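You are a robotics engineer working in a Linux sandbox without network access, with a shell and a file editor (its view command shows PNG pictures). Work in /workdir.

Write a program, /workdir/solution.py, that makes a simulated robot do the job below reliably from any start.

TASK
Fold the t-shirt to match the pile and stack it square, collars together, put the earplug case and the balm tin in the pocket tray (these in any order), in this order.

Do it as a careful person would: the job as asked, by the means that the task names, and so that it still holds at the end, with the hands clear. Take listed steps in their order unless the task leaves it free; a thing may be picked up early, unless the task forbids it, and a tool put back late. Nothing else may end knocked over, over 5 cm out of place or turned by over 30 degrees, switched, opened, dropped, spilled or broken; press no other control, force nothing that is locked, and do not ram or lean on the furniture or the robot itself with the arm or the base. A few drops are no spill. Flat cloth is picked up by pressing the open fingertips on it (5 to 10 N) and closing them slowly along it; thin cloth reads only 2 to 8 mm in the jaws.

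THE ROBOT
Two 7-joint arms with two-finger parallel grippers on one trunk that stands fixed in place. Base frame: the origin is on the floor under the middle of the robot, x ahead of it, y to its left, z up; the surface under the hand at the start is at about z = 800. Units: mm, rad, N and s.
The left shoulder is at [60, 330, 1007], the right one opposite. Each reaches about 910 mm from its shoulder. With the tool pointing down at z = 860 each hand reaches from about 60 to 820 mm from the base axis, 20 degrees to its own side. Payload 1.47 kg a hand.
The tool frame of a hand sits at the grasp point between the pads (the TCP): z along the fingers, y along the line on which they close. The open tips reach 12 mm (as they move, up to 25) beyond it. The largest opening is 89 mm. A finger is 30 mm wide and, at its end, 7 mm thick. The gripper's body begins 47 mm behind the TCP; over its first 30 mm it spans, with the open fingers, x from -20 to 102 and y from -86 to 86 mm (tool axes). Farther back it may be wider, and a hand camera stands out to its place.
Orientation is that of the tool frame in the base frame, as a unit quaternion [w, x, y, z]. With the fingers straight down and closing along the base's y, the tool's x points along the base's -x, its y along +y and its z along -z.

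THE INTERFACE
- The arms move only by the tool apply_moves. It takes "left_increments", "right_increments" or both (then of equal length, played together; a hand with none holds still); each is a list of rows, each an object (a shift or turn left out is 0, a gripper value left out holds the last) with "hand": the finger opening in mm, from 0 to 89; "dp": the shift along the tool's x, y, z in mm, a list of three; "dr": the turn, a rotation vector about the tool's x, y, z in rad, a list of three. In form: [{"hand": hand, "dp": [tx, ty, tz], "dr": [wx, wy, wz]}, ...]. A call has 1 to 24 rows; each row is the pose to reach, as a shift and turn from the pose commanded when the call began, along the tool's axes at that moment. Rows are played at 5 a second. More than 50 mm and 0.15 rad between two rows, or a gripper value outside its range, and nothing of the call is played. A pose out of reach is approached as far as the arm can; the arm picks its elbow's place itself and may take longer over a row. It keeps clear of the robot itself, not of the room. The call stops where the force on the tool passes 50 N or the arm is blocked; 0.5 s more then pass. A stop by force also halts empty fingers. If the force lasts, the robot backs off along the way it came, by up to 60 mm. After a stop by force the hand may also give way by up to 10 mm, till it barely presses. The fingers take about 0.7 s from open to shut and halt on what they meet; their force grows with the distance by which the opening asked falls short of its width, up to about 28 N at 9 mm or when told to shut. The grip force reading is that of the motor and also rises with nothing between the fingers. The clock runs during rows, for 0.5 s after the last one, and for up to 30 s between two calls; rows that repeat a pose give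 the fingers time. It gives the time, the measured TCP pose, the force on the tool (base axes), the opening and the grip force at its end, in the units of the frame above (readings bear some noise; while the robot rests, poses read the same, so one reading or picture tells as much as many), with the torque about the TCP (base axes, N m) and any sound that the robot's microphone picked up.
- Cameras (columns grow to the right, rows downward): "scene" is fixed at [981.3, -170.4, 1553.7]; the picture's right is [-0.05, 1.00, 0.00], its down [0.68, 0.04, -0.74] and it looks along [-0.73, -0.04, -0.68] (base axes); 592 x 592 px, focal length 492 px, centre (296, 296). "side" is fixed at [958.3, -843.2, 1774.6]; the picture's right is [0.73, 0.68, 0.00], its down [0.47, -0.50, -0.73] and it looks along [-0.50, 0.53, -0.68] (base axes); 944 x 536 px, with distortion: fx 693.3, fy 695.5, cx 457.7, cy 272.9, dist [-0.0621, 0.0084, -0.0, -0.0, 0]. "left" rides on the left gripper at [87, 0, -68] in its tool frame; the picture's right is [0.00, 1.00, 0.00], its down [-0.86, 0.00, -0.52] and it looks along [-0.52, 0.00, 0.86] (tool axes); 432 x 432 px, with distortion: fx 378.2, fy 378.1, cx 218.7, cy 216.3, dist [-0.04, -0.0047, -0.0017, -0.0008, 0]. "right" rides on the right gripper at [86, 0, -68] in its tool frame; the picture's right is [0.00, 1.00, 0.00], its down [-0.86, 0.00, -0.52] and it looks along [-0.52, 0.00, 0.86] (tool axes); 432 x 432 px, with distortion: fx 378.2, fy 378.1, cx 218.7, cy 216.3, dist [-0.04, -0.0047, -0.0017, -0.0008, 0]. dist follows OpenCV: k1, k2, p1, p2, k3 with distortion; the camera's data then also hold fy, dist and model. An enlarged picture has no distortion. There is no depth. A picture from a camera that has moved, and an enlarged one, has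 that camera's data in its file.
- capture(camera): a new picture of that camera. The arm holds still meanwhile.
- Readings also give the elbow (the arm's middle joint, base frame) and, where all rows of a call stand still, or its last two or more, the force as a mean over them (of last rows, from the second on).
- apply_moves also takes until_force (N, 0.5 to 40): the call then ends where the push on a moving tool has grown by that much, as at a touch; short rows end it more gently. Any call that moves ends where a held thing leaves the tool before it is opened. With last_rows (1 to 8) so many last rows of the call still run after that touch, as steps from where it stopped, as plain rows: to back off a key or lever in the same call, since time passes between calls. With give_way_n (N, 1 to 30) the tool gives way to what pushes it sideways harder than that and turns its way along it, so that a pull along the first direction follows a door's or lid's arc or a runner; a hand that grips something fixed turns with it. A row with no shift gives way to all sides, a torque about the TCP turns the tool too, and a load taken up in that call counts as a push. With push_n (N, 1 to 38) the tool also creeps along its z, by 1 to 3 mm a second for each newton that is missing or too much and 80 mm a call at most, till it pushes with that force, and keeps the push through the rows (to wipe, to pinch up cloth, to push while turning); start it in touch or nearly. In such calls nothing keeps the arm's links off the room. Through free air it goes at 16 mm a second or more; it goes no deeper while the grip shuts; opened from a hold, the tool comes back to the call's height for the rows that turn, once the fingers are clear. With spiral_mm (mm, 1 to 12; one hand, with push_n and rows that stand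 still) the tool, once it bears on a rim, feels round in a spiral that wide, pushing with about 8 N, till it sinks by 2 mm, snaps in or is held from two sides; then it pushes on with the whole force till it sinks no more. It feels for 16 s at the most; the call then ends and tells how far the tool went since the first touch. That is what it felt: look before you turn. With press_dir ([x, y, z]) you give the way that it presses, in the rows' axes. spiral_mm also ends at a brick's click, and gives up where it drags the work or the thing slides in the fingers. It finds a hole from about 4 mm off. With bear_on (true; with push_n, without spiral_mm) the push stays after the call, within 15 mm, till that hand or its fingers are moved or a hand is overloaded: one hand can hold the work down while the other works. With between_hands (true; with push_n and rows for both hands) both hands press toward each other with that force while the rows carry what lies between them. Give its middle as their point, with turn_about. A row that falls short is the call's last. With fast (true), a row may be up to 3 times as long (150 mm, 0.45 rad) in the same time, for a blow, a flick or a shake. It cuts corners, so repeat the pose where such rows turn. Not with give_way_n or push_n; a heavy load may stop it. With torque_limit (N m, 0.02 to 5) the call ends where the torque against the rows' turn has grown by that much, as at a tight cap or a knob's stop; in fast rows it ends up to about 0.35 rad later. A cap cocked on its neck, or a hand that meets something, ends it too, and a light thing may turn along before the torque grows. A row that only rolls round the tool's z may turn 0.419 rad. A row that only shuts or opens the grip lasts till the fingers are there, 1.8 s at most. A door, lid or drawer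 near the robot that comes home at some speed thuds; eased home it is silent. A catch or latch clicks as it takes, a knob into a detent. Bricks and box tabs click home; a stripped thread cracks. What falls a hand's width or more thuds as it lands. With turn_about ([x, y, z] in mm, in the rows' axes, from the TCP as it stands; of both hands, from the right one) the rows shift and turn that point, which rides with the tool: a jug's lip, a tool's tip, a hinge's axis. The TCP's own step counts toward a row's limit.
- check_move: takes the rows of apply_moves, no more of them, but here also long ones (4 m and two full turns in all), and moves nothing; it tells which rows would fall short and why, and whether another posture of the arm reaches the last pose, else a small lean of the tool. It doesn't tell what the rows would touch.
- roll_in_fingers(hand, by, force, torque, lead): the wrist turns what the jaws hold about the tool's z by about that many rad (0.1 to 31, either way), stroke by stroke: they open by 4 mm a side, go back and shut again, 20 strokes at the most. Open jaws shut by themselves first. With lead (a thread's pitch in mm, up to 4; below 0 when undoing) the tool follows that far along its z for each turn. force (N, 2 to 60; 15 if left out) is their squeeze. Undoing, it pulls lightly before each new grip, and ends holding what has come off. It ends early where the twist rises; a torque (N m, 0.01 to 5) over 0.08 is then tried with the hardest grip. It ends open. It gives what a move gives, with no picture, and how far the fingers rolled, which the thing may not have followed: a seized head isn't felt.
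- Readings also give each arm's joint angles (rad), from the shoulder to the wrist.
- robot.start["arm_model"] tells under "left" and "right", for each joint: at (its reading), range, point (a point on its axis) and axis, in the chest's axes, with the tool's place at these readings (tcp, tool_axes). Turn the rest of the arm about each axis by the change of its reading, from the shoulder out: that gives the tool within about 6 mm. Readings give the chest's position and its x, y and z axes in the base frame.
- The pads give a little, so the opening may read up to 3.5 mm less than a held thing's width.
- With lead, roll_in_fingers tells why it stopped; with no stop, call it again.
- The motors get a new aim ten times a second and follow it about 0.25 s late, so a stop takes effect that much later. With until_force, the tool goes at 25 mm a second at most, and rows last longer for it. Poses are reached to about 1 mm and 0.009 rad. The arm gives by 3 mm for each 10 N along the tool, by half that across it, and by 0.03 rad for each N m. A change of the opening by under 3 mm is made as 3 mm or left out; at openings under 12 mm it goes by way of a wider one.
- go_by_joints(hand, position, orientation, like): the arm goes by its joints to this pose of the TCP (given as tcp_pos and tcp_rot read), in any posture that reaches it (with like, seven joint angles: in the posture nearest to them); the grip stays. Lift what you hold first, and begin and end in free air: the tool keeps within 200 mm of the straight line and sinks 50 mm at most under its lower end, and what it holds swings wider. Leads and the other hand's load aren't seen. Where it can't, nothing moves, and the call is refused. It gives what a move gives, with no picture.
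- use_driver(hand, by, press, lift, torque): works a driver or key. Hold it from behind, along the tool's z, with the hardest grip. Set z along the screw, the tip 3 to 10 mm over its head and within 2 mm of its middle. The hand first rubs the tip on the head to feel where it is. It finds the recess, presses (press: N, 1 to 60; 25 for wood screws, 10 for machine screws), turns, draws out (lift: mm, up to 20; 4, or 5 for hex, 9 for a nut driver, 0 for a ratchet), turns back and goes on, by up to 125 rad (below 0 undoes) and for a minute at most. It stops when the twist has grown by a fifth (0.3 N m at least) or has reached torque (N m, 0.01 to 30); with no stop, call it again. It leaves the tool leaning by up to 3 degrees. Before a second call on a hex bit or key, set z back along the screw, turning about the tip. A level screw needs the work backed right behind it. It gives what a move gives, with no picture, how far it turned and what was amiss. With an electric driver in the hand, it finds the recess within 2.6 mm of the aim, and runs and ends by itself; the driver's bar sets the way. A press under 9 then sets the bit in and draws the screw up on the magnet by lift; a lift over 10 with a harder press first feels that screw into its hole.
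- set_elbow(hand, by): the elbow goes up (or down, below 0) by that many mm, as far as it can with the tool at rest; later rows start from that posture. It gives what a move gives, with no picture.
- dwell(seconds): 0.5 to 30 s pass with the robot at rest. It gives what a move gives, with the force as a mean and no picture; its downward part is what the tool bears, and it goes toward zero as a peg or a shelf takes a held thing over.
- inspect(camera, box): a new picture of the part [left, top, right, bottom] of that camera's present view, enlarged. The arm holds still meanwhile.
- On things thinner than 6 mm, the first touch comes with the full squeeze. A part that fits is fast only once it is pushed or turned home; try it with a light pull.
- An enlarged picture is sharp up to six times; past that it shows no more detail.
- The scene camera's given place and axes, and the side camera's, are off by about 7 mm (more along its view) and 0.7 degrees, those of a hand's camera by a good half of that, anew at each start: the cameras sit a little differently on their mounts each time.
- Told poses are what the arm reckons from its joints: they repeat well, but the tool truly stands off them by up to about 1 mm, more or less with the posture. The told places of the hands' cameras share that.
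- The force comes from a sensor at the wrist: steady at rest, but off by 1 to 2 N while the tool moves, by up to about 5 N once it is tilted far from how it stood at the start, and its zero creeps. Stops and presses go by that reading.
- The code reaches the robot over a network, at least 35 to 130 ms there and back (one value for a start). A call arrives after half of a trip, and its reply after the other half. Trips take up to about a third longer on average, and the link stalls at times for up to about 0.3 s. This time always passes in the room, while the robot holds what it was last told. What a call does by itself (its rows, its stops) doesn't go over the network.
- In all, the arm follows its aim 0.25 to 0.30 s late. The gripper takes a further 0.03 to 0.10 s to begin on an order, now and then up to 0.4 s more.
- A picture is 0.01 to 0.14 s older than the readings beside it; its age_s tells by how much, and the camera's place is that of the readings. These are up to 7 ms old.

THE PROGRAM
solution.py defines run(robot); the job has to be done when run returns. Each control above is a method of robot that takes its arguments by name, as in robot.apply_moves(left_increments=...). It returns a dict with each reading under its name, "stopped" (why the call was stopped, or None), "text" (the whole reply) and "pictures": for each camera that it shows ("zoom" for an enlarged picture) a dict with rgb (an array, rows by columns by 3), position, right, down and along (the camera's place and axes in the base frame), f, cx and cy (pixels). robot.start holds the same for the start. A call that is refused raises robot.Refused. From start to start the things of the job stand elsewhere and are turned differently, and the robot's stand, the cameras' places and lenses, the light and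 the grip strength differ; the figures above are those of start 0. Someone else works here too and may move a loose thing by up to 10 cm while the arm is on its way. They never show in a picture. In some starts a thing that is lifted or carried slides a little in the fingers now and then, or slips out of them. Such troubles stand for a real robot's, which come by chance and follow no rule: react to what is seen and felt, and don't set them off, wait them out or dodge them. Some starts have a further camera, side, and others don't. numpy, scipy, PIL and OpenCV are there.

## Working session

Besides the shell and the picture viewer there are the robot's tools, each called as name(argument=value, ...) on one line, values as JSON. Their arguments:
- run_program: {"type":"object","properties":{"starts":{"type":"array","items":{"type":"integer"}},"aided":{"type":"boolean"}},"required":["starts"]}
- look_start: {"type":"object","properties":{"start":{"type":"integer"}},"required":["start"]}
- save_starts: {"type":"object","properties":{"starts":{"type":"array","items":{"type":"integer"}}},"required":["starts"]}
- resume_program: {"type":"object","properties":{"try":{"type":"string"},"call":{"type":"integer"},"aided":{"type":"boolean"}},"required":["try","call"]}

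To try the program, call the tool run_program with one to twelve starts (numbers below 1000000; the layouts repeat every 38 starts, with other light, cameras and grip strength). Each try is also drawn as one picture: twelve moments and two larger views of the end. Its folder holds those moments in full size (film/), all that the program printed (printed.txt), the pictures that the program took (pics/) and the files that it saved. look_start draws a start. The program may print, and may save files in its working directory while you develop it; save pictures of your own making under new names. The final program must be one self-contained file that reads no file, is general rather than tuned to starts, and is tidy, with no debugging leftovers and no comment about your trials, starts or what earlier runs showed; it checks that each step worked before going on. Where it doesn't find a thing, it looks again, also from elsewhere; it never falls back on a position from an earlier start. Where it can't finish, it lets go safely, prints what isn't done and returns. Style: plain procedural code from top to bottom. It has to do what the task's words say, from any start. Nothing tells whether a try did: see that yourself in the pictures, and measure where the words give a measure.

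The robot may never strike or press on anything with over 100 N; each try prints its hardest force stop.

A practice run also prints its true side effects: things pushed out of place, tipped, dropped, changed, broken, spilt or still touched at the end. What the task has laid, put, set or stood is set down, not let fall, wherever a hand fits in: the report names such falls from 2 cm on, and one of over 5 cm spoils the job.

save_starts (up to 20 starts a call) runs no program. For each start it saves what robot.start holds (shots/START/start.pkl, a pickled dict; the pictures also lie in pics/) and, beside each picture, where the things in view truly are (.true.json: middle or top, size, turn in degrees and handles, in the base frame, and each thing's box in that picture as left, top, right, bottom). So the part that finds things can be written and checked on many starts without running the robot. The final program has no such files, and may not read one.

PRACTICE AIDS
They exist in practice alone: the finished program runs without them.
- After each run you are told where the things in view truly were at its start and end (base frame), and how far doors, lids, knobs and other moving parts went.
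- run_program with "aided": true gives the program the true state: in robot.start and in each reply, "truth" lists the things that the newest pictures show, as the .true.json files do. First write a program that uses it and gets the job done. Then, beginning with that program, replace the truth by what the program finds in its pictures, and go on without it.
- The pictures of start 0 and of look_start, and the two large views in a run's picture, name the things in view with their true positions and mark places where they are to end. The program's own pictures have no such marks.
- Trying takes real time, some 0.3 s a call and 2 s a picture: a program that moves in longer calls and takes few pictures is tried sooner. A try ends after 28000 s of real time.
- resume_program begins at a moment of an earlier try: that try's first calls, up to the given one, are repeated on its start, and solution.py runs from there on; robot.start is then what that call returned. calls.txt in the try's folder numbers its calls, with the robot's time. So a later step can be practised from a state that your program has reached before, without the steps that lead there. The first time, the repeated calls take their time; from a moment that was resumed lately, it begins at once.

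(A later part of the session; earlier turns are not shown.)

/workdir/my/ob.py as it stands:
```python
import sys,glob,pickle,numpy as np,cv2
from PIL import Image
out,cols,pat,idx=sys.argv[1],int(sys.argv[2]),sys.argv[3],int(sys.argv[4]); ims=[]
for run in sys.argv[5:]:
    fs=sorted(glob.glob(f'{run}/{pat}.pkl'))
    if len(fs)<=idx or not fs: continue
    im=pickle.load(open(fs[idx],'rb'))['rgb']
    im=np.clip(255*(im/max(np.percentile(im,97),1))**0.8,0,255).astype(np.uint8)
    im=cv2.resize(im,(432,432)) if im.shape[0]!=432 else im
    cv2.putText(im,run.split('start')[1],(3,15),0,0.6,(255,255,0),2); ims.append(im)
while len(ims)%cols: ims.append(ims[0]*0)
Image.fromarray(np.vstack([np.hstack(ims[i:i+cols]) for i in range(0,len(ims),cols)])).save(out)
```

run_program(starts=[152,154,155,158,160,161,163,164,166,176,179,182], aided=true)

```text
start 152: the program ran to its end; ended at 295 s after 155 calls; force stops 0; side effects: none; picture: runs/021_start152/film.png
truly, at the start (base frame, mm): blue crew t-shirt middle [480.0, -499.0, 845.0], its own corners (two of the hem, then the upper outer ends) [[373.0, -510.0, 808.0], [492.0, -492.0, 801.0], [379.0, -567.0, 801.0], [406.0, -442.0, 801.0]], the middle of its top edge [609.0, -528.0, 803.0], 11% lying open; earplug case middle [461.0, 128.0, 810.0], turned -61.0 degrees; pocket tray top [355.0, 95.0, 804.0], turned -97.0 degrees; balm tin middle [456.0, 17.0, 810.0], turned -90.0 degrees; pocket tray middle [355.0, 95.0, 812.0], turned -97.0 degrees; drill driver chuck middle [737.0, -40.0, 1007.0], turned to -0.0 degrees (shut 0.0, open 360.0)
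truly, at the end (base frame, mm): blue crew t-shirt middle [492.0, -749.0, 853.0], its own corners (two of the hem, then the upper outer ends) [[572.0, -715.0, 856.0], [603.0, -770.0, 845.0], [557.0, -699.0, 850.0], [535.0, -780.0, 856.0]], the middle of its top edge [672.0, -748.0, 841.0], 29% lying open; earplug case middle [359.0, 124.0, 814.0], turned -96.0 degrees; pocket tray top [355.0, 95.0, 804.0], turned -97.0 degrees; balm tin middle [354.0, 64.0, 814.0], turned -96.0 degrees; pocket tray middle [355.0, 95.0, 812.0], turned -97.0 degrees; drill driver chuck middle [737.0, -40.0, 1007.0], turned to -0.0 degrees (shut 0.0, open 360.0); folded crew t-shirt middle [519.0, -735.0, 829.0], turned -84.0 degrees; folded crew t-shirt middle [525.0, -729.0, 809.0], turned -86.0 degrees
truly, parts that move: drill driver chuck turns from 0 (shut) to 360 (open) degrees: -0 at the start, -0 to -0 on the way, -0 at the end; drill driver trigger slides from 0 (shut) to 8 (open) mm: -0 at the start, -0 to -0 on the way, -0 at the end; drill driver battery release button slides from 0 (shut) to 4 (open) mm: -0 at the start, -0 to -0 on the way, -0 at the end; drill driver direction switch slides from 0 (shut) to 8 (open) mm: 0 at the start, 0 to 0 on the way, 0 at the end; fluted dowel slides from 0 (shut) to 25 (open) mm: 0 at the start, 0 to 0 on the way, 0 at the end; arbor press ram slides from 0 (shut) to 40 (open) mm: -0 at the start, -0 to -0 on the way, -0 at the end
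All done.

start 154: the program ran to its end; ended at 322 s after 161 calls; force stops 1, the hardest at 50 N; side effects: none; picture: runs/021_start154/film.png
truly, at the start (base frame, mm): blue crew t-shirt middle [347.0, -491.0, 845.0], its own corners (two of the hem, then the upper outer ends) [[240.0, -500.0, 808.0], [359.0, -485.0, 801.0], [244.0, -556.0, 802.0], [275.0, -432.0, 801.0]], the middle of its top edge [475.0, -524.0, 803.0], 11% lying open; earplug case middle [455.0, 133.0, 810.0], turned -73.0 degrees; pocket tray top [316.0, 116.0, 804.0], turned -84.0 degrees; balm tin middle [427.0, 25.0, 810.0], turned -95.0 degrees; pocket tray middle [316.0, 116.0, 812.0], turned -84.0 degrees; drill driver chuck middle [687.0, -40.0, 1007.0], turned to -0.0 degrees (shut 0.0, open 360.0); folded crew t-shirt middle [461.0, -711.0, 829.0], turned -83.0 degrees; folded crew t-shirt middle [466.0, -712.0, 809.0], turned -86.0 degrees; drill driver middle [795.0, -40.0, 944.0], turned 90.0 degrees; drill driver battery release button middle [756.0, -40.0, 838.0], slid to -0.0 (shut 0.0, open 4.0)
truly, at the end (base frame, mm): blue crew t-shirt middle [459.0, -730.0, 850.0], its own corners (two of the hem, then the upper outer ends) [[552.0, -717.0, 842.0], [595.0, -771.0, 840.0], [507.0, -677.0, 840.0], [508.0, -743.0, 855.0]], the middle of its top edge [649.0, -710.0, 841.0], 30% lying open; earplug case middle [315.0, 148.0, 814.0], turned -83.0 degrees; pocket tray top [316.0, 116.0, 804.0], turned -84.0 degrees; balm tin middle [321.0, 88.0, 814.0], turned -88.0 degrees; pocket tray middle [316.0, 116.0, 812.0], turned -84.0 degrees; drill driver chuck middle [687.0, -40.0, 1007.0], turned to -0.0 degrees (shut 0.0, open 360.0); folded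 crew t-shirt middle [486.0, -715.0, 829.0], turned -83.0 degrees; folded crew t-shirt middle [493.0, -708.0, 809.0], turned -85.0 degrees
truly, parts that move: drill driver chuck turns from 0 (shut) to 360 (open) degrees: -0 at the start, -0 to -0 on the way, -0 at the end; drill driver battery release button slides from 0 (shut) to 4 (open) mm: -0 at the start, -0 to -0 on the way, -0 at the end; glue gun trigger slides from 0 (shut) to 12 (open) mm: -0 at the start, -0 to -0 on the way, -0 at the end; fluted dowel slides from 0 (shut) to 25 (open) mm: 0 at the start, 0 to 0 on the way, 0 at the end; arbor press ram slides from 0 (shut) to 40 (open) mm: -0 at the start, -0 to -0 on the way, -0 at the end
All done.

start 155: the program ran to its end; ended at 315 s after 159 calls; force stops 0; side effects: none; picture: runs/021_start155/film.png
truly, at the start (base frame, mm): blue crew t-shirt middle [498.0, -467.0, 845.0], its own corners (two of the hem, then the upper outer ends) [[392.0, -482.0, 808.0], [509.0, -459.0, 801.0], [399.0, -538.0, 801.0], [422.0, -412.0, 801.0]], the middle of its top edge [627.0, -490.0, 803.0], 11% lying open; earplug case middle [543.0, 158.0, 810.0], turned -71.0 degrees; pocket tray top [392.0, 162.0, 804.0], turned -79.0 degrees; balm tin middle [558.0, 72.0, 810.0], turned -69.0 degrees; pocket tray middle [392.0, 162.0, 812.0], turned -79.0 degrees; drill driver chuck middle [787.0, 10.0, 1007.0], turned to -0.0 degrees (shut 0.0, open 360.0)
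truly, at the end (base frame, mm): blue crew t-shirt middle [526.0, -719.0, 852.0], its own corners (two of the hem, then the upper outer ends) [[649.0, -672.0, 841.0], [647.0, -734.0, 841.0], [577.0, -657.0, 840.0], [566.0, -729.0, 861.0]], the middle of its top edge [714.0, -699.0, 841.0], 29% lying open; earplug case middle [389.0, 192.0, 814.0], turned -78.0 degrees; pocket tray top [392.0, 162.0, 804.0], turned -79.0 degrees; balm tin middle [401.0, 133.0, 814.0], turned -140.0 degrees; pocket tray middle [392.0, 162.0, 812.0], turned -79.0 degrees; drill driver chuck middle [787.0, 10.0, 1007.0], turned to -0.0 degrees (shut 0.0, open 360.0); folded crew t-shirt middle [552.0, -704.0, 829.0], turned -84.0 degrees; folded crew t-shirt middle [558.0, -697.0, 809.0], turned -85.0 degrees
truly, parts that move: drill driver chuck turns from 0 (shut) to 360 (open) degrees: -0 at the start, -0 to -0 on the way, -0 at the end; glue gun trigger slides from 0 (shut) to 12 (open) mm: -0 at the start, -0 to -0 on the way, -0 at the end; glue gun switch turns from -8 (shut) to 8 (open) degrees: -8 at the start, -8 to -8 on the way, -8 at the end; fluted dowel slides from 0 (shut) to 25 (open) mm: 0 at the start, 0 to 0 on the way, 0 at the end; drill driver trigger slides from 0 (shut) to 8 (open) mm: -0 at the start, -0 to -0 on the way, -0 at the end; drill driver battery release button slides from 0 (shut) to 4 (open) mm: -0 at the start, -0 to -0 on the way, -0 at the end; drill driver direction switch slides from 0 (shut) to 8 (open) mm: 0 at the start, 0 to 0 on the way, 0 at the end; arbor press ram slides from 0 (shut) to 40 (open) mm: -0 at the start, -0 to -0 on the way, -0 at the end
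All done.

start 158: the program ran to its end; ended at 311 s after 159 calls; force stops 0; side effects: none; picture: runs/021_start158/film.png
truly, at the start (base frame, mm): blue crew t-shirt middle [449.0, -580.0, 845.0], its own corners (two of the hem, then the upper outer ends) [[341.0, -582.0, 808.0], [460.0, -574.0, 801.0], [342.0, -639.0, 801.0], [380.0, -516.0, 801.0]], the middle of its top edge [574.0, -620.0, 803.0], 12% lying open; earplug case middle [480.0, 40.0, 810.0], turned -64.0 degrees; pocket tray top [368.0, -1.0, 804.0], turned -76.0 degrees; balm tin middle [511.0, -108.0, 810.0], turned -71.0 degrees; pocket tray middle [368.0, -1.0, 812.0], turned -76.0 degrees; drill driver chuck middle [737.0, -140.0, 1007.0], turned to -0.0 degrees (shut 0.0, open 360.0)
truly, at the end (base frame, mm): blue crew t-shirt middle [471.0, -853.0, 855.0], its own corners (two of the hem, then the upper outer ends) [[578.0, -827.0, 851.0], [576.0, -850.0, 845.0], [521.0, -808.0, 840.0], [526.0, -858.0, 868.0]], the middle of its top edge [668.0, -832.0, 841.0], 30% lying open; earplug case middle [364.0, 27.0, 814.0], turned -76.0 degrees; pocket tray top [369.0, -2.0, 804.0], turned -76.0 degrees; balm tin middle [378.0, -31.0, 814.0], turned -57.0 degrees; pocket tray middle [369.0, -2.0, 812.0], turned -76.0 degrees; drill driver chuck middle [737.0, -140.0, 1007.0], turned to -0.0 degrees (shut 0.0, open 360.0)
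truly, parts that move: drill driver chuck turns from 0 (shut) to 360 (open) degrees: -0 at the start, -0 to -0 on the way, -0 at the end; drill driver trigger slides from 0 (shut) to 8 (open) mm: -0 at the start, -0 to -0 on the way, -0 at the end; drill driver battery release button slides from 0 (shut) to 4 (open) mm: -0 at the start, -0 to -0 on the way, -0 at the end; drill driver direction switch slides from 0 (shut) to 8 (open) mm: 0 at the start, 0 to 0 on the way, 0 at the end
Not done: the t-shirt folded and stacked square

start 160: the program ran to its end; ended at 317 s after 156 calls; force stops 0; side effects: none; picture: runs/021_start160/film.png
truly, at the start (base frame, mm): blue crew t-shirt middle [562.0, -657.0, 845.0], its own corners (two of the hem, then the upper outer ends) [[456.0, -671.0, 808.0], [573.0, -649.0, 801.0], [463.0, -728.0, 801.0], [486.0, -602.0, 801.0]], the middle of its top edge [691.0, -681.0, 803.0], 12% lying open; earplug case middle [593.0, -25.0, 810.0], turned -117.0 degrees; pocket tray top [479.0, -67.0, 804.0], turned -96.0 degrees; balm tin middle [596.0, -161.0, 810.0], turned -68.0 degrees
truly, at the end (base frame, mm): blue crew t-shirt middle [557.0, -924.0, 852.0], its own corners (two of the hem, then the upper outer ends) [[692.0, -807.0, 857.0], [646.0, -929.0, 842.0], [585.0, -877.0, 840.0], [617.0, -952.0, 853.0]], the middle of its top edge [748.0, -920.0, 841.0], 28% lying open; earplug case middle [484.0, -36.0, 814.0], turned -97.0 degrees; pocket tray top [479.0, -67.0, 804.0], turned -96.0 degrees; balm tin middle [477.0, -94.0, 814.0], turned -71.0 degrees; pocket tray middle [479.0, -67.0, 812.0], turned -96.0 degrees; drill driver chuck middle [837.0, -190.0, 1007.0], turned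 to -0.0 degrees (shut 0.0, open 360.0)
truly, parts that move: drill driver chuck turns from 0 (shut) to 360 (open) degrees: -0 at the start, -0 to -0 on the way, -0 at the end; glue gun trigger slides from 0 (shut) to 12 (open) mm: -0 at the start, -0 to -0 on the way, -0 at the end; glue gun switch turns from -8 (shut) to 8 (open) degrees: -8 at the start, -8 to -8 on the way, -8 at the end; drill driver trigger slides from 0 (shut) to 8 (open) mm: -0 at the start, -0 to -0 on the way, -0 at the end; drill driver battery release button slides from 0 (shut) to 4 (open) mm: -0 at the start, -0 to -0 on the way, -0 at the end; drill driver direction switch slides from 0 (shut) to 8 (open) mm: 0 at the start, 0 to 0 on the way, 0 at the end; fluted dowel slides from 0 (shut) to 25 (open) mm: 0 at the start, 0 to 0 on the way, 0 at the end; arbor press ram slides from 0 (shut) to 40 (open) mm: -0 at the start, -0 to -0 on the way, -0 at the end
All done.

start 161: the program ran to its end; ended at 314 s after 160 calls; force stops 0; side effects: none; picture: runs/021_start161/film.png
truly, at the start (base frame, mm): blue crew t-shirt middle [536.0, -487.0, 845.0], its own corners (two of the hem, then the upper outer ends) [[428.0, -493.0, 808.0], [547.0, -480.0, 801.0], [431.0, -549.0, 801.0], [464.0, -426.0, 801.0]], the middle of its top edge [662.0, -521.0, 803.0], 11% lying open; earplug case middle [560.0, 103.0, 810.0], turned -61.0 degrees; pocket tray top [441.0, 76.0, 804.0], turned -98.0 degrees; balm tin middle [579.0, -6.0, 810.0], turned -65.0 degrees
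truly, at the end (base frame, mm): blue crew t-shirt middle [581.0, -758.0, 852.0], its own corners (two of the hem, then the upper outer ends) [[696.0, -729.0, 841.0], [730.0, -784.0, 840.0], [635.0, -736.0, 840.0], [621.0, -774.0, 860.0]], the middle of its top edge [765.0, -759.0, 841.0], 29% lying open; earplug case middle [446.0, 106.0, 814.0], turned -97.0 degrees; pocket tray top [441.0, 76.0, 804.0], turned -98.0 degrees; balm tin middle [439.0, 47.0, 814.0], turned -73.0 degrees; pocket tray middle [441.0, 76.0, 812.0], turned -98.0 degrees; drill driver chuck middle [837.0, -40.0, 1007.0], turned to -0.0 degrees (shut 0.0, open 360.0); folded crew t-shirt middle [599.0, -740.0, 829.0], turned -91.0 degrees; folded crew t-shirt middle [606.0, -744.0, 809.0], turned -93.0 degrees
truly, parts that move: drill driver chuck turns from 0 (shut) to 360 (open) degrees: -0 at the start, -0 to -0 on the way, -0 at the end; glue gun trigger slides from 0 (shut) to 12 (open) mm: -0 at the start, -0 to -0 on the way, -0 at the end; glue gun switch turns from -8 (shut) to 8 (open) degrees: -8 at the start, -8 to -8 on the way, -8 at the end; fluted dowel slides from 0 (shut) to 25 (open) mm: 0 at the start, 0 to 0 on the way, 0 at the end; drill driver trigger slides from 0 (shut) to 8 (open) mm: -0 at the start, -0 to -0 on the way, -0 at the end; drill driver battery release button slides from 0 (shut) to 4 (open) mm: -0 at the start, -0 to -0 on the way, -0 at the end; drill driver direction switch slides from 0 (shut) to 8 (open) mm: 0 at the start, 0 to 0 on the way, 0 at the end; arbor press ram slides from 0 (shut) to 40 (open) mm: -0 at the start, -0 to -0 on the way, -0 at the end
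All done.

start 163: the program ran to its end; ended at 316 s after 159 calls; force stops 0; side effects: none; picture: runs/021_start163/film.png
truly, at the start (base frame, mm): blue crew t-shirt middle [458.0, -665.0, 845.0], its own corners (two of the hem, then the upper outer ends) [[350.0, -676.0, 808.0], [469.0, -658.0, 801.0], [356.0, -733.0, 801.0], [383.0, -608.0, 801.0]], the middle of its top edge [586.0, -694.0, 803.0], 11% lying open; earplug case middle [520.0, -17.0, 810.0], turned -114.0 degrees; pocket tray top [388.0, -47.0, 804.0], turned -86.0 degrees; balm tin middle [544.0, -158.0, 810.0], turned -115.0 degrees; pocket tray middle [388.0, -47.0, 812.0], turned -86.0 degrees
truly, at the end (base frame, mm): blue crew t-shirt middle [551.0, -910.0, 853.0], its own corners (two of the hem, then the upper outer ends) [[656.0, -881.0, 841.0], [692.0, -918.0, 841.0], [570.0, -863.0, 840.0], [612.0, -903.0, 863.0]], the middle of its top edge [739.0, -874.0, 841.0], 29% lying open; earplug case middle [387.0, -15.0, 814.0], turned -86.0 degrees; pocket tray top [388.0, -48.0, 804.0], turned -86.0 degrees; balm tin middle [392.0, -77.0, 814.0], turned -112.0 degrees; pocket tray middle [388.0, -48.0, 812.0], turned -86.0 degrees; drill driver chuck middle [787.0, -190.0, 1007.0], turned to -0.0 degrees (shut 0.0, open 360.0)
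truly, parts that move: drill driver chuck turns from 0 (shut) to 360 (open) degrees: -0 at the start, -0 to -0 on the way, -0 at the end; drill driver battery release button slides from 0 (shut) to 4 (open) mm: -0 at the start, -0 to -0 on the way, -0 at the end; drill driver trigger slides from 0 (shut) to 8 (open) mm: -0 at the start, -0 to -0 on the way, -0 at the end; drill driver direction switch slides from 0 (shut) to 8 (open) mm: 0 at the start, 0 to 0 on the way, 0 at the end
All done.

start 164: the program ran to its end; ended at 311 s after 156 calls; force stops 0; side effects: none; picture: runs/021_start164/film.png
truly, at the start (base frame, mm): blue crew t-shirt middle [437.0, -483.0, 845.0], its own corners (two of the hem, then the upper outer ends) [[329.0, -485.0, 808.0], [448.0, -477.0, 801.0], [330.0, -542.0, 801.0], [368.0, -420.0, 801.0]], the middle of its top edge [562.0, -523.0, 803.0], 12% lying open; earplug case middle [410.0, 123.0, 810.0], turned -98.0 degrees; pocket tray top [307.0, 100.0, 804.0], turned -95.0 degrees; balm tin middle [434.0, 30.0, 810.0], turned -96.0 degrees; drill driver chuck middle [687.0, -40.0, 1007.0], turned to -0.0 degrees (shut 0.0, open 360.0); pocket tray middle [307.0, 100.0, 812.0], turned -95.0 degrees; folded crew t-shirt middle [453.0, -727.0, 829.0], turned -85.0 degrees; drill driver trigger middle [782.0, -40.0, 959.0], slid to -0.0 (shut 0.0, open 8.0); folded crew t-shirt middle [458.0, -730.0, 809.0], turned -88.0 degrees; drill driver middle [795.0, -40.0, 944.0], turned 90.0 degrees; drill driver direction switch middle [812.0, -44.0, 974.0], slid to 0.0 (shut 0.0, open 8.0)
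truly, at the end (base frame, mm): blue crew t-shirt middle [434.0, -746.0, 855.0], its own corners (two of the hem, then the upper outer ends) [[547.0, -725.0, 850.0], [534.0, -724.0, 842.0], [482.0, -693.0, 840.0], [493.0, -774.0, 858.0]], the middle of its top edge [636.0, -730.0, 841.0], 28% lying open; earplug case middle [311.0, 129.0, 814.0], turned -96.0 degrees; pocket tray top [307.0, 100.0, 804.0], turned -95.0 degrees; balm tin middle [306.0, 72.0, 814.0], turned -102.0 degrees; pocket tray middle [307.0, 100.0, 812.0], turned -95.0 degrees; folded crew t-shirt middle [468.0, -727.0, 829.0], turned -85.0 degrees; drill driver chuck middle [687.0, -40.0, 1007.0], turned to -0.0 degrees (shut 0.0, open 360.0); folded crew t-shirt middle [474.0, -722.0, 809.0], turned -86.0 degrees
truly, parts that move: drill driver chuck turns from 0 (shut) to 360 (open) degrees: -0 at the start, -0 to -0 on the way, -0 at the end; drill driver trigger slides from 0 (shut) to 8 (open) mm: -0 at the start, -0 to -0 on the way, -0 at the end; drill driver direction switch slides from 0 (shut) to 8 (open) mm: 0 at the start, 0 to 0 on the way, 0 at the end; drill driver battery release button slides from 0 (shut) to 4 (open) mm: -0 at the start, -0 to -0 on the way, -0 at the end; fluted dowel slides from 0 (shut) to 25 (open) mm: 0 at the start, 0 to 0 on the way, 0 at the end
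All done.

start 166: the program ran to its end; ended at 304 s after 157 calls; force stops 0; side effects: none; picture: runs/021_start166/film.png
truly, at the start (base frame, mm): blue crew t-shirt middle [455.0, -460.0, 845.0], its own corners (two of the hem, then the upper outer ends) [[349.0, -474.0, 808.0], [466.0, -454.0, 801.0], [356.0, -524.0, 801.0], [380.0, -405.0, 801.0]], the middle of its top edge [584.0, -488.0, 803.0], 11% lying open; earplug case middle [497.0, 187.0, 810.0], turned -98.0 degrees; pocket tray top [370.0, 154.0, 804.0], turned -96.0 degrees; balm tin middle [493.0, 63.0, 810.0], turned -105.0 degrees; pocket tray middle [370.0, 154.0, 812.0], turned -96.0 degrees; drill driver chuck middle [737.0, 10.0, 1007.0], turned to -0.0 degrees (shut 0.0, open 360.0)
truly, at the end (base frame, mm): blue crew t-shirt middle [478.0, -708.0, 853.0], its own corners (two of the hem, then the upper outer ends) [[607.0, -704.0, 841.0], [584.0, -747.0, 841.0], [525.0, -682.0, 840.0], [523.0, -760.0, 863.0]], the middle of its top edge [664.0, -756.0, 841.0], 28% lying open; earplug case middle [376.0, 184.0, 814.0], turned -96.0 degrees; pocket tray top [370.0, 154.0, 804.0], turned -96.0 degrees; balm tin middle [368.0, 125.0, 814.0], turned -111.0 degrees; pocket tray middle [370.0, 154.0, 812.0], turned -96.0 degrees; drill driver chuck middle [737.0, 10.0, 1007.0], turned to -0.0 degrees (shut 0.0, open 360.0); folded crew t-shirt middle [507.0, -701.0, 829.0], turned -100.0 degrees; folded crew t-shirt middle [512.0, -707.0, 809.0], turned -101.0 degrees
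truly, parts that move: drill driver chuck turns from 0 (shut) to 360 (open) degrees: -0 at the start, -0 to -0 on the way, -0 at the end; glue gun trigger slides from 0 (shut) to 12 (open) mm: -0 at the start, -0 to -0 on the way, -0 at the end; glue gun switch turns from -8 (shut) to 8 (open) degrees: -8 at the start, -8 to -8 on the way, -8 at the end; fluted dowel slides from 0 (shut) to 25 (open) mm: 0 at the start, 0 to 0 on the way, 0 at the end; drill driver trigger slides from 0 (shut) to 8 (open) mm: -0 at the start, -0 to -0 on the way, -0 at the end; drill driver battery release button slides from 0 (shut) to 4 (open) mm: -0 at the start, -0 to -0 on the way, -0 at the end; drill driver direction switch slides from 0 (shut) to 8 (open) mm: 0 at the start, 0 to 0 on the way, 0 at the end; arbor press ram slides from 0 (shut) to 40 (open) mm: -0 at the start, -0 to -0 on the way, -0 at the end
All done.

start 176: the program ran to its end; ended at 319 s after 158 calls; force stops 0; side effects: none; picture: runs/021_start176/film.png
truly, at the start (base frame, mm): blue crew t-shirt middle [480.0, -587.0, 845.0], its own corners (two of the hem, then the upper outer ends) [[372.0, -594.0, 808.0], [491.0, -580.0, 801.0], [376.0, -650.0, 801.0], [408.0, -526.0, 801.0]], the middle of its top edge [607.0, -620.0, 803.0], 11% lying open; earplug case middle [529.0, 37.0, 810.0], turned -79.0 degrees; pocket tray top [380.0, 22.0, 804.0], turned -94.0 degrees; balm tin middle [547.0, -77.0, 810.0], turned -113.0 degrees; pocket tray middle [380.0, 22.0, 812.0], turned -94.0 degrees; drill driver chuck middle [787.0, -140.0, 1007.0], turned to -0.0 degrees (shut 0.0, open 360.0)
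truly, at the end (base frame, mm): blue crew t-shirt middle [525.0, -881.0, 854.0], its own corners (two of the hem, then the upper outer ends) [[614.0, -876.0, 854.0], [634.0, -902.0, 850.0], [568.0, -835.0, 842.0], [589.0, -899.0, 861.0]], the middle of its top edge [730.0, -864.0, 841.0], 30% lying open; earplug case middle [385.0, 52.0, 814.0], turned -94.0 degrees; pocket tray top [381.0, 22.0, 804.0], turned -94.0 degrees; balm tin middle [380.0, -6.0, 814.0], turned -117.0 degrees; pocket tray middle [381.0, 22.0, 812.0], turned -94.0 degrees; drill driver chuck middle [787.0, -140.0, 1007.0], turned to -0.0 degrees (shut 0.0, open 360.0)
truly, parts that move: drill driver chuck turns from 0 (shut) to 360 (open) degrees: -0 at the start, -0 to -0 on the way, -0 at the end; glue gun switch turns from -8 (shut) to 8 (open) degrees: -8 at the start, -8 to -8 on the way, -8 at the end; glue gun trigger slides from 0 (shut) to 12 (open) mm: -0 at the start, -0 to -0 on the way, -0 at the end; drill driver trigger slides from 0 (shut) to 8 (open) mm: -0 at the start, -0 to -0 on the way, -0 at the end; drill driver battery release button slides from 0 (shut) to 4 (open) mm: -0 at the start, -0 to -0 on the way, -0 at the end; drill driver direction switch slides from 0 (shut) to 8 (open) mm: 0 at the start, 0 to 0 on the way, 0 at the end; fluted dowel slides from 0 (shut) to 25 (open) mm: 0 at the start, 0 to 0 on the way, 0 at the end; arbor press ram slides from 0 (shut) to 40 (open) mm: -0 at the start, -0 to -0 on the way, -0 at the end
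All done.

start 179: the program ran to its end; ended at 310 s after 156 calls; force stops 0; side effects: none; picture: runs/021_start179/film.png
truly, at the start (base frame, mm): blue crew t-shirt middle [343.0, -437.0, 845.0], its own corners (two of the hem, then the upper outer ends) [[236.0, -446.0, 808.0], [355.0, -430.0, 801.0], [241.0, -503.0, 801.0], [271.0, -378.0, 801.0]], the middle of its top edge [471.0, -468.0, 803.0], 11% lying open; earplug case middle [448.0, 159.0, 810.0], turned -70.0 degrees; pocket tray top [309.0, 125.0, 804.0], turned -76.0 degrees; balm tin middle [451.0, 77.0, 810.0], turned -78.0 degrees; drill driver chuck middle [687.0, 10.0, 1007.0], turned to -0.0 degrees (shut 0.0, open 360.0); pocket tray middle [309.0, 125.0, 812.0], turned -76.0 degrees; drill driver middle [795.0, 10.0, 944.0], turned 90.0 degrees
truly, at the end (base frame, mm): blue crew t-shirt middle [455.0, -657.0, 852.0], its own corners (two of the hem, then the upper outer ends) [[547.0, -605.0, 854.0], [578.0, -677.0, 847.0], [528.0, -603.0, 840.0], [516.0, -669.0, 855.0]], the middle of its top edge [654.0, -634.0, 841.0], 31% lying open; earplug case middle [303.0, 154.0, 814.0], turned -76.0 degrees; pocket tray top [310.0, 124.0, 804.0], turned -76.0 degrees; balm tin middle [314.0, 100.0, 814.0], turned -64.0 degrees; pocket tray middle [310.0, 124.0, 812.0], turned -76.0 degrees; folded crew t-shirt middle [479.0, -646.0, 829.0], turned -82.0 degrees; folded crew t-shirt middle [486.0, -637.0, 809.0], turned -84.0 degrees; drill driver chuck middle [687.0, 10.0, 1007.0], turned to -0.0 degrees (shut 0.0, open 360.0)
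truly, parts that move: drill driver chuck turns from 0 (shut) to 360 (open) degrees: -0 at the start, -0 to -0 on the way, -0 at the end; fluted dowel slides from 0 (shut) to 25 (open) mm: 0 at the start, 0 to 0 on the way, 0 at the end; arbor press ram slides from 0 (shut) to 40 (open) mm: -0 at the start, -0 to -0 on the way, -0 at the end; drill driver battery release button slides from 0 (shut) to 4 (open) mm: -0 at the start, -0 to -0 on the way, -0 at the end
All done.

start 182: the program ran to its end; ended at 306 s after 157 calls; force stops 0; side effects: none; picture: runs/021_start182/film.png
truly, at the start (base frame, mm): blue crew t-shirt middle [559.0, -548.0, 845.0], its own corners (two of the hem, then the upper outer ends) [[452.0, -558.0, 808.0], [571.0, -541.0, 801.0], [457.0, -614.0, 801.0], [486.0, -490.0, 801.0]], the middle of its top edge [687.0, -578.0, 803.0], 12% lying open; earplug case middle [595.0, 57.0, 810.0], turned -83.0 degrees; pocket tray top [475.0, 8.0, 804.0], turned -97.0 degrees; balm tin middle [575.0, -8.0, 810.0], turned -90.0 degrees; pocket tray middle [475.0, 8.0, 812.0], turned -97.0 degrees
truly, at the end (base frame, mm): blue crew t-shirt middle [553.0, -830.0, 852.0], its own corners (two of the hem, then the upper outer ends) [[633.0, -812.0, 859.0], [654.0, -857.0, 845.0], [619.0, -772.0, 841.0], [605.0, -842.0, 857.0]], the middle of its top edge [753.0, -825.0, 841.0], 30% lying open; earplug case middle [481.0, 39.0, 814.0], turned -97.0 degrees; pocket tray top [475.0, 7.0, 804.0], turned -97.0 degrees; balm tin middle [474.0, -19.0, 814.0], turned -97.0 degrees; pocket tray middle [475.0, 7.0, 812.0], turned -97.0 degrees; drill driver chuck middle [837.0, -90.0, 1007.0], turned to -0.0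 degrees (shut 0.0, open 360.0)
truly, parts that move: drill driver chuck turns from 0 (shut) to 360 (open) degrees: -0 at the start, -0 to -0 on the way, -0 at the end; glue gun switch turns from -8 (shut) to 8 (open) degrees: -8 at the start, -8 to -8 on the way, -8 at the end; glue gun trigger slides from 0 (shut) to 12 (open) mm: -0 at the start, -0 to -0 on the way, -0 at the end; drill driver trigger slides from 0 (shut) to 8 (open) mm: -0 at the start, -0 to -0 on the way, -0 at the end; drill driver battery release button slides from 0 (shut) to 4 (open) mm: -0 at the start, -0 to -0 on the way, -0 at the end; drill driver direction switch slides from 0 (shut) to 8 (open) mm: 0 at the start, 0 to 0 on the way, 0 at the end; fluted dowel slides from 0 (shut) to 25 (open) mm: 0 at the start, 0 to 0 on the way, 0 at the end; arbor press ram slides from 0 (shut) to 40 (open) mm: -0 at the start, -0 to -0 on the way, -0 at the end
All done.
```

```bash
cd /workdir; for k in 152 158 163 164 154 160 166 182 155 176 161 179; do echo "== $k $(head -1 runs/021_start$k/log.txt | cut -d']' -f2-)"; grep -h 'STATE\|PRINT' runs/021_start$k/log.txt | cut -d']' -f2- | sed 's/[ ][ ]*/ /g; s/\. / /g; s/\.\]/]/g'; done; python3 my/pk.py /tmp/a.png 4 'p*_check_right' 850 $(for k in 152 158 163 164 154 160 166 182 155 176 161 179; do echo runs/021_start$k; done)
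```

```text
== 152  152 
 STATE jfold top_z 882.0 corners [ 165 -129] [156 119] [-196 129] [-179 -131] neck [141 -28] lower slab [ 6 -9] -3.0
 STATE home top_z 880.0 corners [ 166 -133] [156 117] [-198 123] [-180 -135] neck [151 -29] lower slab [7 5] -2.0
 STATE check top_z 880.0 corners [ 166 -133] [156 117] [-198 123] [-180 -135] neck [151 -29] lower slab [7 5] -2.0
 PRINT All done.
== 158  158 
 STATE jfold top_z 902.0 corners [136 131] [-175 131] [-195 -116] [ 141 -135] neck [161 -15] lower slab [ 6 -10] -2.0
 STATE home top_z 901.0 corners [ 138 -144] [138 121] [-175 126] [-198 -119] neck [161 -26] lower slab [7 5] -2.0
 STATE check top_z 901.0 corners [ 138 -144] [138 121] [-175 126] [-198 -119] neck [161 -26] lower slab [7 5] -2.0
 PRINT Not done: the t-shirt folded and stacked square
== 163  163 
 STATE jfold top_z 891.0 corners [152 131] [-171 136] [-166 -128] [ 152 -138] neck [172 -16] lower slab [ 6 -10] -3.0
 STATE home top_z 891.0 corners [ 150 -147] [153 122] [-172 129] [-168 -134] neck [173 -27] lower slab [ 3 -1] -2.0
 STATE check top_z 891.0 corners [ 150 -147] [153 122] [-172 129] [-168 -134] neck [173 -27] lower slab [ 3 -1] -2.0
 PRINT All done.
== 164  164 
 STATE jfold top_z 890.0 corners [ 153 -122] [148 128] [-180 127] [-200 -114] neck [168 -11] lower slab [ -3 -22] -2.0
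 STATE home top_z 890.0 corners [ 150 -129] [147 122] [-180 123] [-204 -117] neck [167 -18] lower slab [6 4] -1.0
 STATE check top_z 890.0 corners [ 150 -129] [147 122] [-180 123] [-204 -117] neck [167 -18] lower slab [6 4] -1.0
 PRINT All done.
== 154  154 DOWN = 424
 STATE jfold top_z 882.0 corners [ 150 -132] [152 124] [-191 137] [-152 -161] neck [163 -6] lower slab [ 5 -1] -2.0
 STATE home top_z 881.0 corners [ 147 -141] [154 115] [-190 135] [-156 -162] neck [162 -15] lower slab [8 6] -2.0
 STATE check top_z 881.0 corners [ 147 -141] [154 115] [-190 135] [-156 -162] neck [162 -15] lower slab [8 6] -2.0
 PRINT All done.
== 160  160 DOWN = 424
 STATE jfold top_z 899.0 corners [ 136 -142] [133 141] [-182 117] [-173 -141] neck [162 -8] lower slab [ 1 -10] -2.0
 STATE home top_z 898.0 corners [ 136 -150] [133 133] [-183 107] [-174 -147] neck [163 -16] lower slab [0 0] -1.0
 STATE check top_z 898.0 corners [ 136 -150] [133 133] [-183 107] [-174 -147] neck [163 -16] lower slab [0 0] -1.0
 PRINT All done.
== 166  166 DOWN = 424
 STATE jfold top_z 888.0 corners [ 157 -115] [149 126] [-180 130] [-186 -123] neck [164 -20] lower slab [ 7 -6] -3.0
 STATE home top_z 887.0 corners [148 118] [-181 122] [-188 -130] [ 157 -122] neck [164 -27] lower slab [ 6 -5] -1.0
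 STATE check top_z 887.0 corners [148 118] [-181 122] [-188 -130] [ 157 -122] neck [164 -27] lower slab [ 6 -5] -1.0
 PRINT All done.
== 182  182 DOWN = 424
 STATE jfold top_z 892.0 corners [ 155 -124] [140 125] [-193 139] [-187 -123] neck [159 -11] lower slab [ 5 -10] -3.0
 STATE home top_z 892.0 corners [ 155 -131] [139 121] [-197 129] [-189 -131] neck [167 -19] lower slab [4 1] -2.0
 STATE check top_z 892.0 corners [ 155 -131] [139 121] [-197 129] [-189 -131] neck [167 -19] lower slab [4 1] -2.0
 PRINT All done.
== 155  155 SIDE['left'] = (66, 156, 55, 15, 129, 35)
 STATE jfold top_z 891.0 corners [ 147 -137] [147 138] [-177 133] [-171 -147] neck [161 -5] lower slab [ 7 -7] -3.0
 STATE home top_z 889.0 corners [ 148 -142] [146 132] [-180 125] [-175 -153] neck [162 -12] lower slab [7 6] -1.0
 STATE check top_z 889.0 corners [ 148 -142] [146 132] [-180 125] [-175 -153] neck [162 -12] lower slab [7 6] -1.0
 PRINT All done.
== 176  176 SIDE['left'] = (66, 156, 55, 15, 129, 35)
 STATE jfold top_z 893.0 corners [ 139 -140] [150 133] [-187 128] [-194 -122] neck [168 -10] lower slab [ 6 -10] -3.0
 STATE home top_z 892.0 corners [ 139 -146] [149 127] [-191 119] [-196 -131] neck [168 -18] lower slab [4 1] -1.0
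 STATE check top_z 892.0 corners [ 139 -146] [149 127] [-191 119] [-196 -131] neck [168 -18] lower slab [4 1] -1.0
 PRINT All done.
== 161  161 SIDE['left'] = (66, 156, 55, 1, 129, 35); SIDE['right'] = (80, 134, -40, -2, 109, 4)
 STATE jfold top_z 877.0 corners [ 157 -132] [142 135] [-191 121] [-177 -131] neck [166 -7] lower slab [ 6 -9] -2.0
 STATE home top_z 877.0 corners [ 156 -140] [143 127] [-191 112] [-178 -139] neck [166 -16] lower slab [ 7 -4] -2.0
 STATE check top_z 877.0 corners [ 156 -140] [143 127] [-191 112] [-178 -139] neck [166 -16] lower slab [ 7 -4] -2.0
 PRINT All done.
== 179  179 SIDE['left'] = (66, 156, 55, 1, 129, 35); SIDE['right'] = (80, 134, -40, -2, 109, 4)
 STATE jfold top_z 886.0 corners [ 160 -152] [148 138] [-193 129] [-185 -125] neck [175 -4] lower slab [ 1 -7] -2.0
 STATE home top_z 886.0 corners [ 156 -159] [152 131] [-191 128] [-188 -127] neck [175 -12] lower slab [8 8] -2.0
 STATE check top_z 886.0 corners [ 156 -159] [152 131] [-191 128] [-188 -127] neck [175 -12] lower slab [8 8] -2.0
 PRINT All done.
```

View /tmp/a.png

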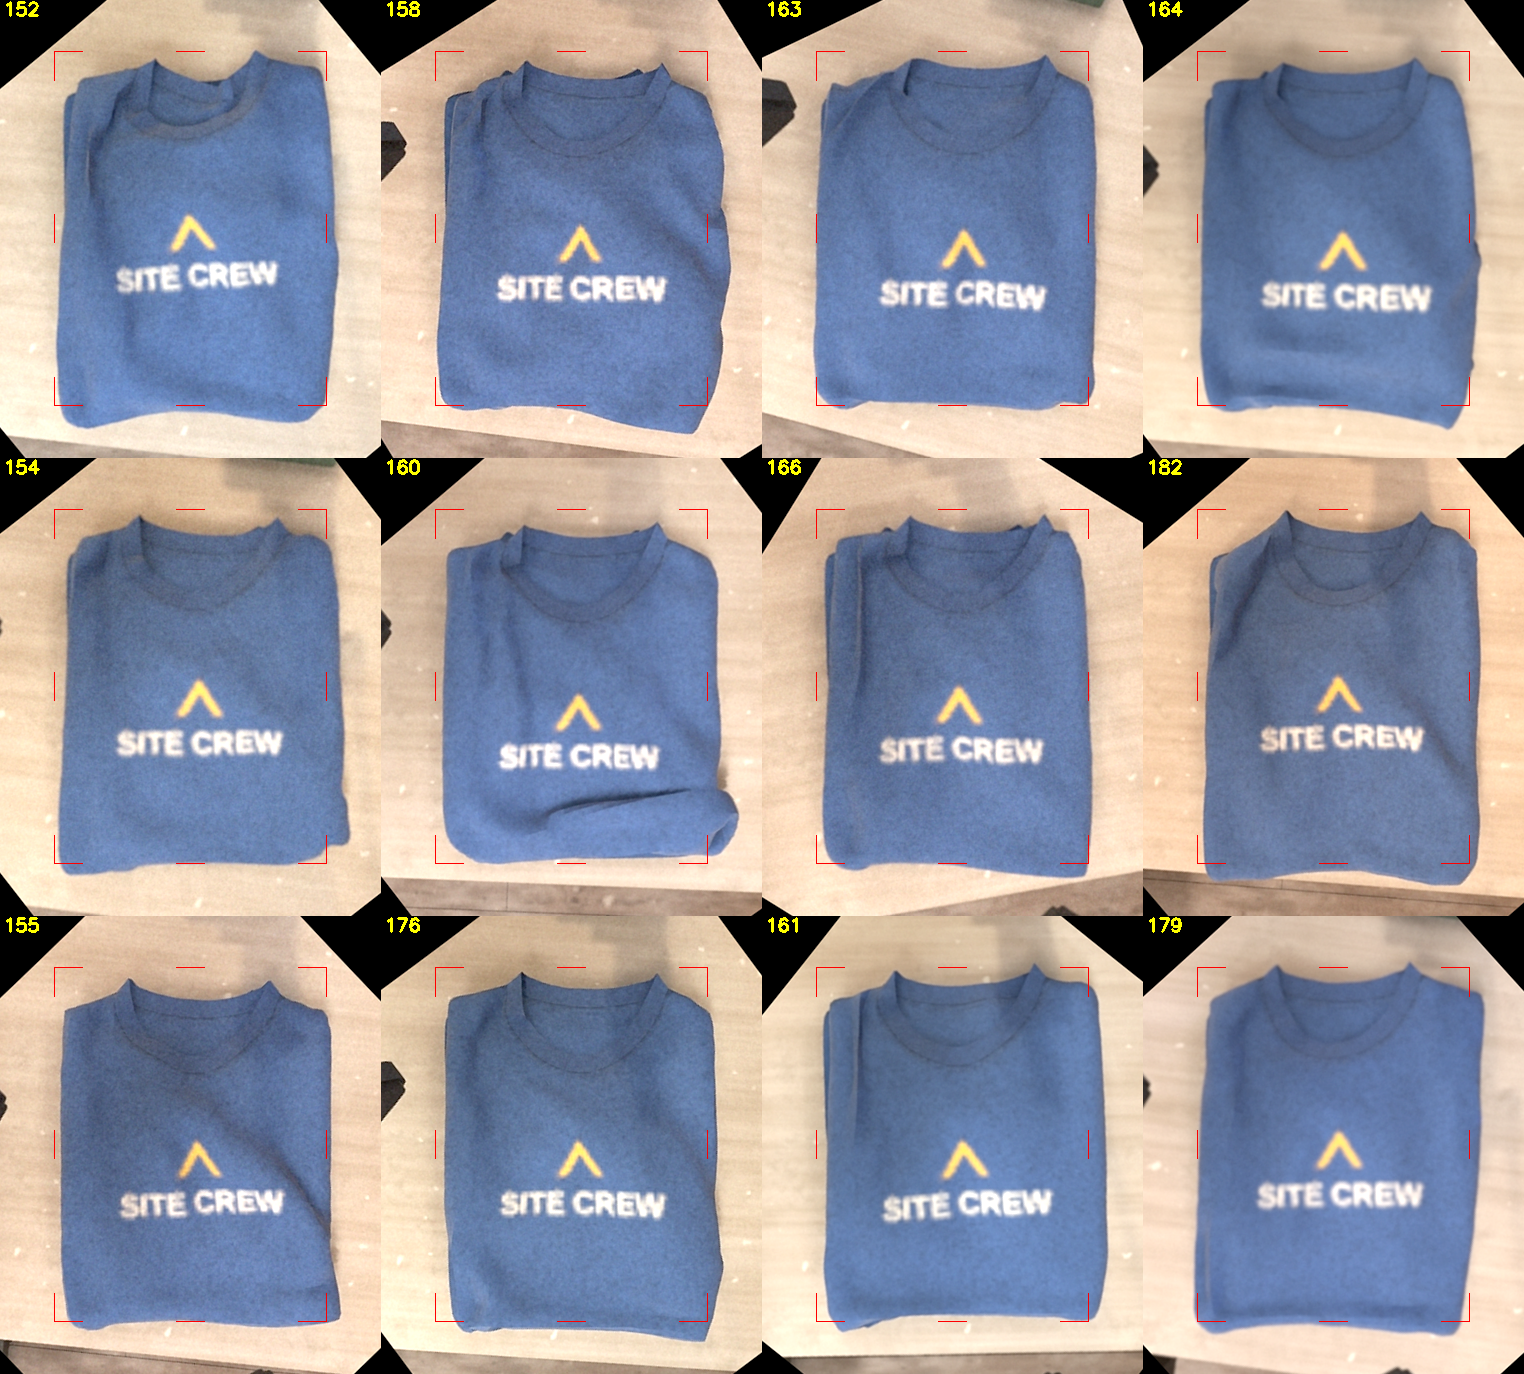

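```bash
cd /workdir; python3 my/ob.py /tmp/a.png 4 'p*_low_right' 0 $(for k in 152 158 163 164 154 160 166 182 155 176 161 179; do echo runs/021_start$k; done); grep -h 'force' runs/021_start154/log.txt | head; for k in 152 158 163 164 154 160 166 182 155 176 161 179; do echo "$k $(grep -h 'RESULT cross_fold\|RESULT measure_flat\|RESULT place_pile' runs/021_start$k/log.txt | cut -d' ' -f5- | cut -d't' -f1 | tr '\n' ' ')"; done
```

```text
[142 51.6]     l[ 330.  480. 1150.] F[-1. -1. -1.] g88.8 r[ 399. -713.  848.] F[-1.  3.  6.] g90.0 stopped in row 3 (right hand): the force on the tool passed its limit at 50 N (the readings are from after the stop); the commanded pose is now the measured one
[1470 135.9]     l[ 324.  -48. 1351.] F[ 1. -4. -1.] g3.6 r[ 436. -757. 1349.] F[-0.  3. -1.] g4.0 stopped in row 10 (right hand): the force on the tool changed by as much as was asked; the commanded pose now lies on the row's line, as far along as the tool got
[1843 170.4]     l[ 641. -123. 1251.] F[ 0. -3. -2.] g4.4 r[ 709. -556. 1254.] F[-0.  2. -0.] g4.4 stopped in row 8 (left hand): the force on the tool changed by as much as was asked; the commanded pose now lies on the row's line, as far along as the tool got
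[2841 297.4]     l[321.  86. 831.] F[-0.  0.  1.] g45.2 r[ 400. -520. 1150.] F[ 0.  0. -0.] g88.8 stopped in row 9 (left hand): the force on the tool changed by as much as was asked; the commanded pose now lies on the row's line, as far along as the tool got
[2869 316.4]     l[315. 146. 831.] F[-0.  1.  0.] g36.0 r[ 400. -520. 1150.] F[ 0. -0. -0.] g88.8 stopped in row 9 (left hand): the force on the tool changed by as much as was asked; the commanded pose now lies on the row's line, as far along as the tool got
152 ([ 539. -283.] 1.4)  ([ 452. -139.] [ 460. -605.])  (([ 555. -363.] -2.7) -197.4)  
158 ([ 514. -338.] -0.3)  ([ 440. -192.] [ 431. -649.])  (([ 503. -415.] -4.1) -171.9)  
163 ([ 503. -360.] -1.4)  ([ 464. -211.] [ 481. -650.])  (([ 478. -423.] -3.3) -159.9)  
164 ([ 519. -302.] 7.7)  ([ 412. -166.] [ 490. -599.])  (([ 510. -366.] 6.5) -165.5)  
154 ([ 519. -299.] 9.0)  ([ 427. -165.] [ 481. -615.])  (([ 525. -376.] 5.3) -176.6)  
160 ([ 520. -348.] -0.8)  ([ 514. -209.] [ 474. -671.])  (([ 509. -405.] 1.9) -172.7)  
166 ([ 526. -279.] 2.0)  ([ 446. -135.] [ 462. -593.])  (([ 522. -346.] 1.8) -176.0)  
182 ([ 547. -276.] -0.9)  ([ 487. -134.] [ 492. -592.])  (([ 556. -346.] -3.0) -192.8)  
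155 ([ 545. -315.] 1.9)  ([ 492. -177.] [ 493. -639.])  (([ 532. -384.] 0.8) -167.9)  
176 ([ 517. -333.] -0.8)  ([ 480. -184.] [ 496. -627.])  (([ 508. -409.] -3.7) -175.5)  
161 ([ 549. -265.] 1.2)  ([ 518. -119.] [ 537. -571.])  (([ 536. -337.] -1.1) -169.1)  
179 ([ 524. -280.] 7.6)  ([ 418. -155.] [ 471. -615.])  (([ 535. -351.] 6.4) -184.6)  
```

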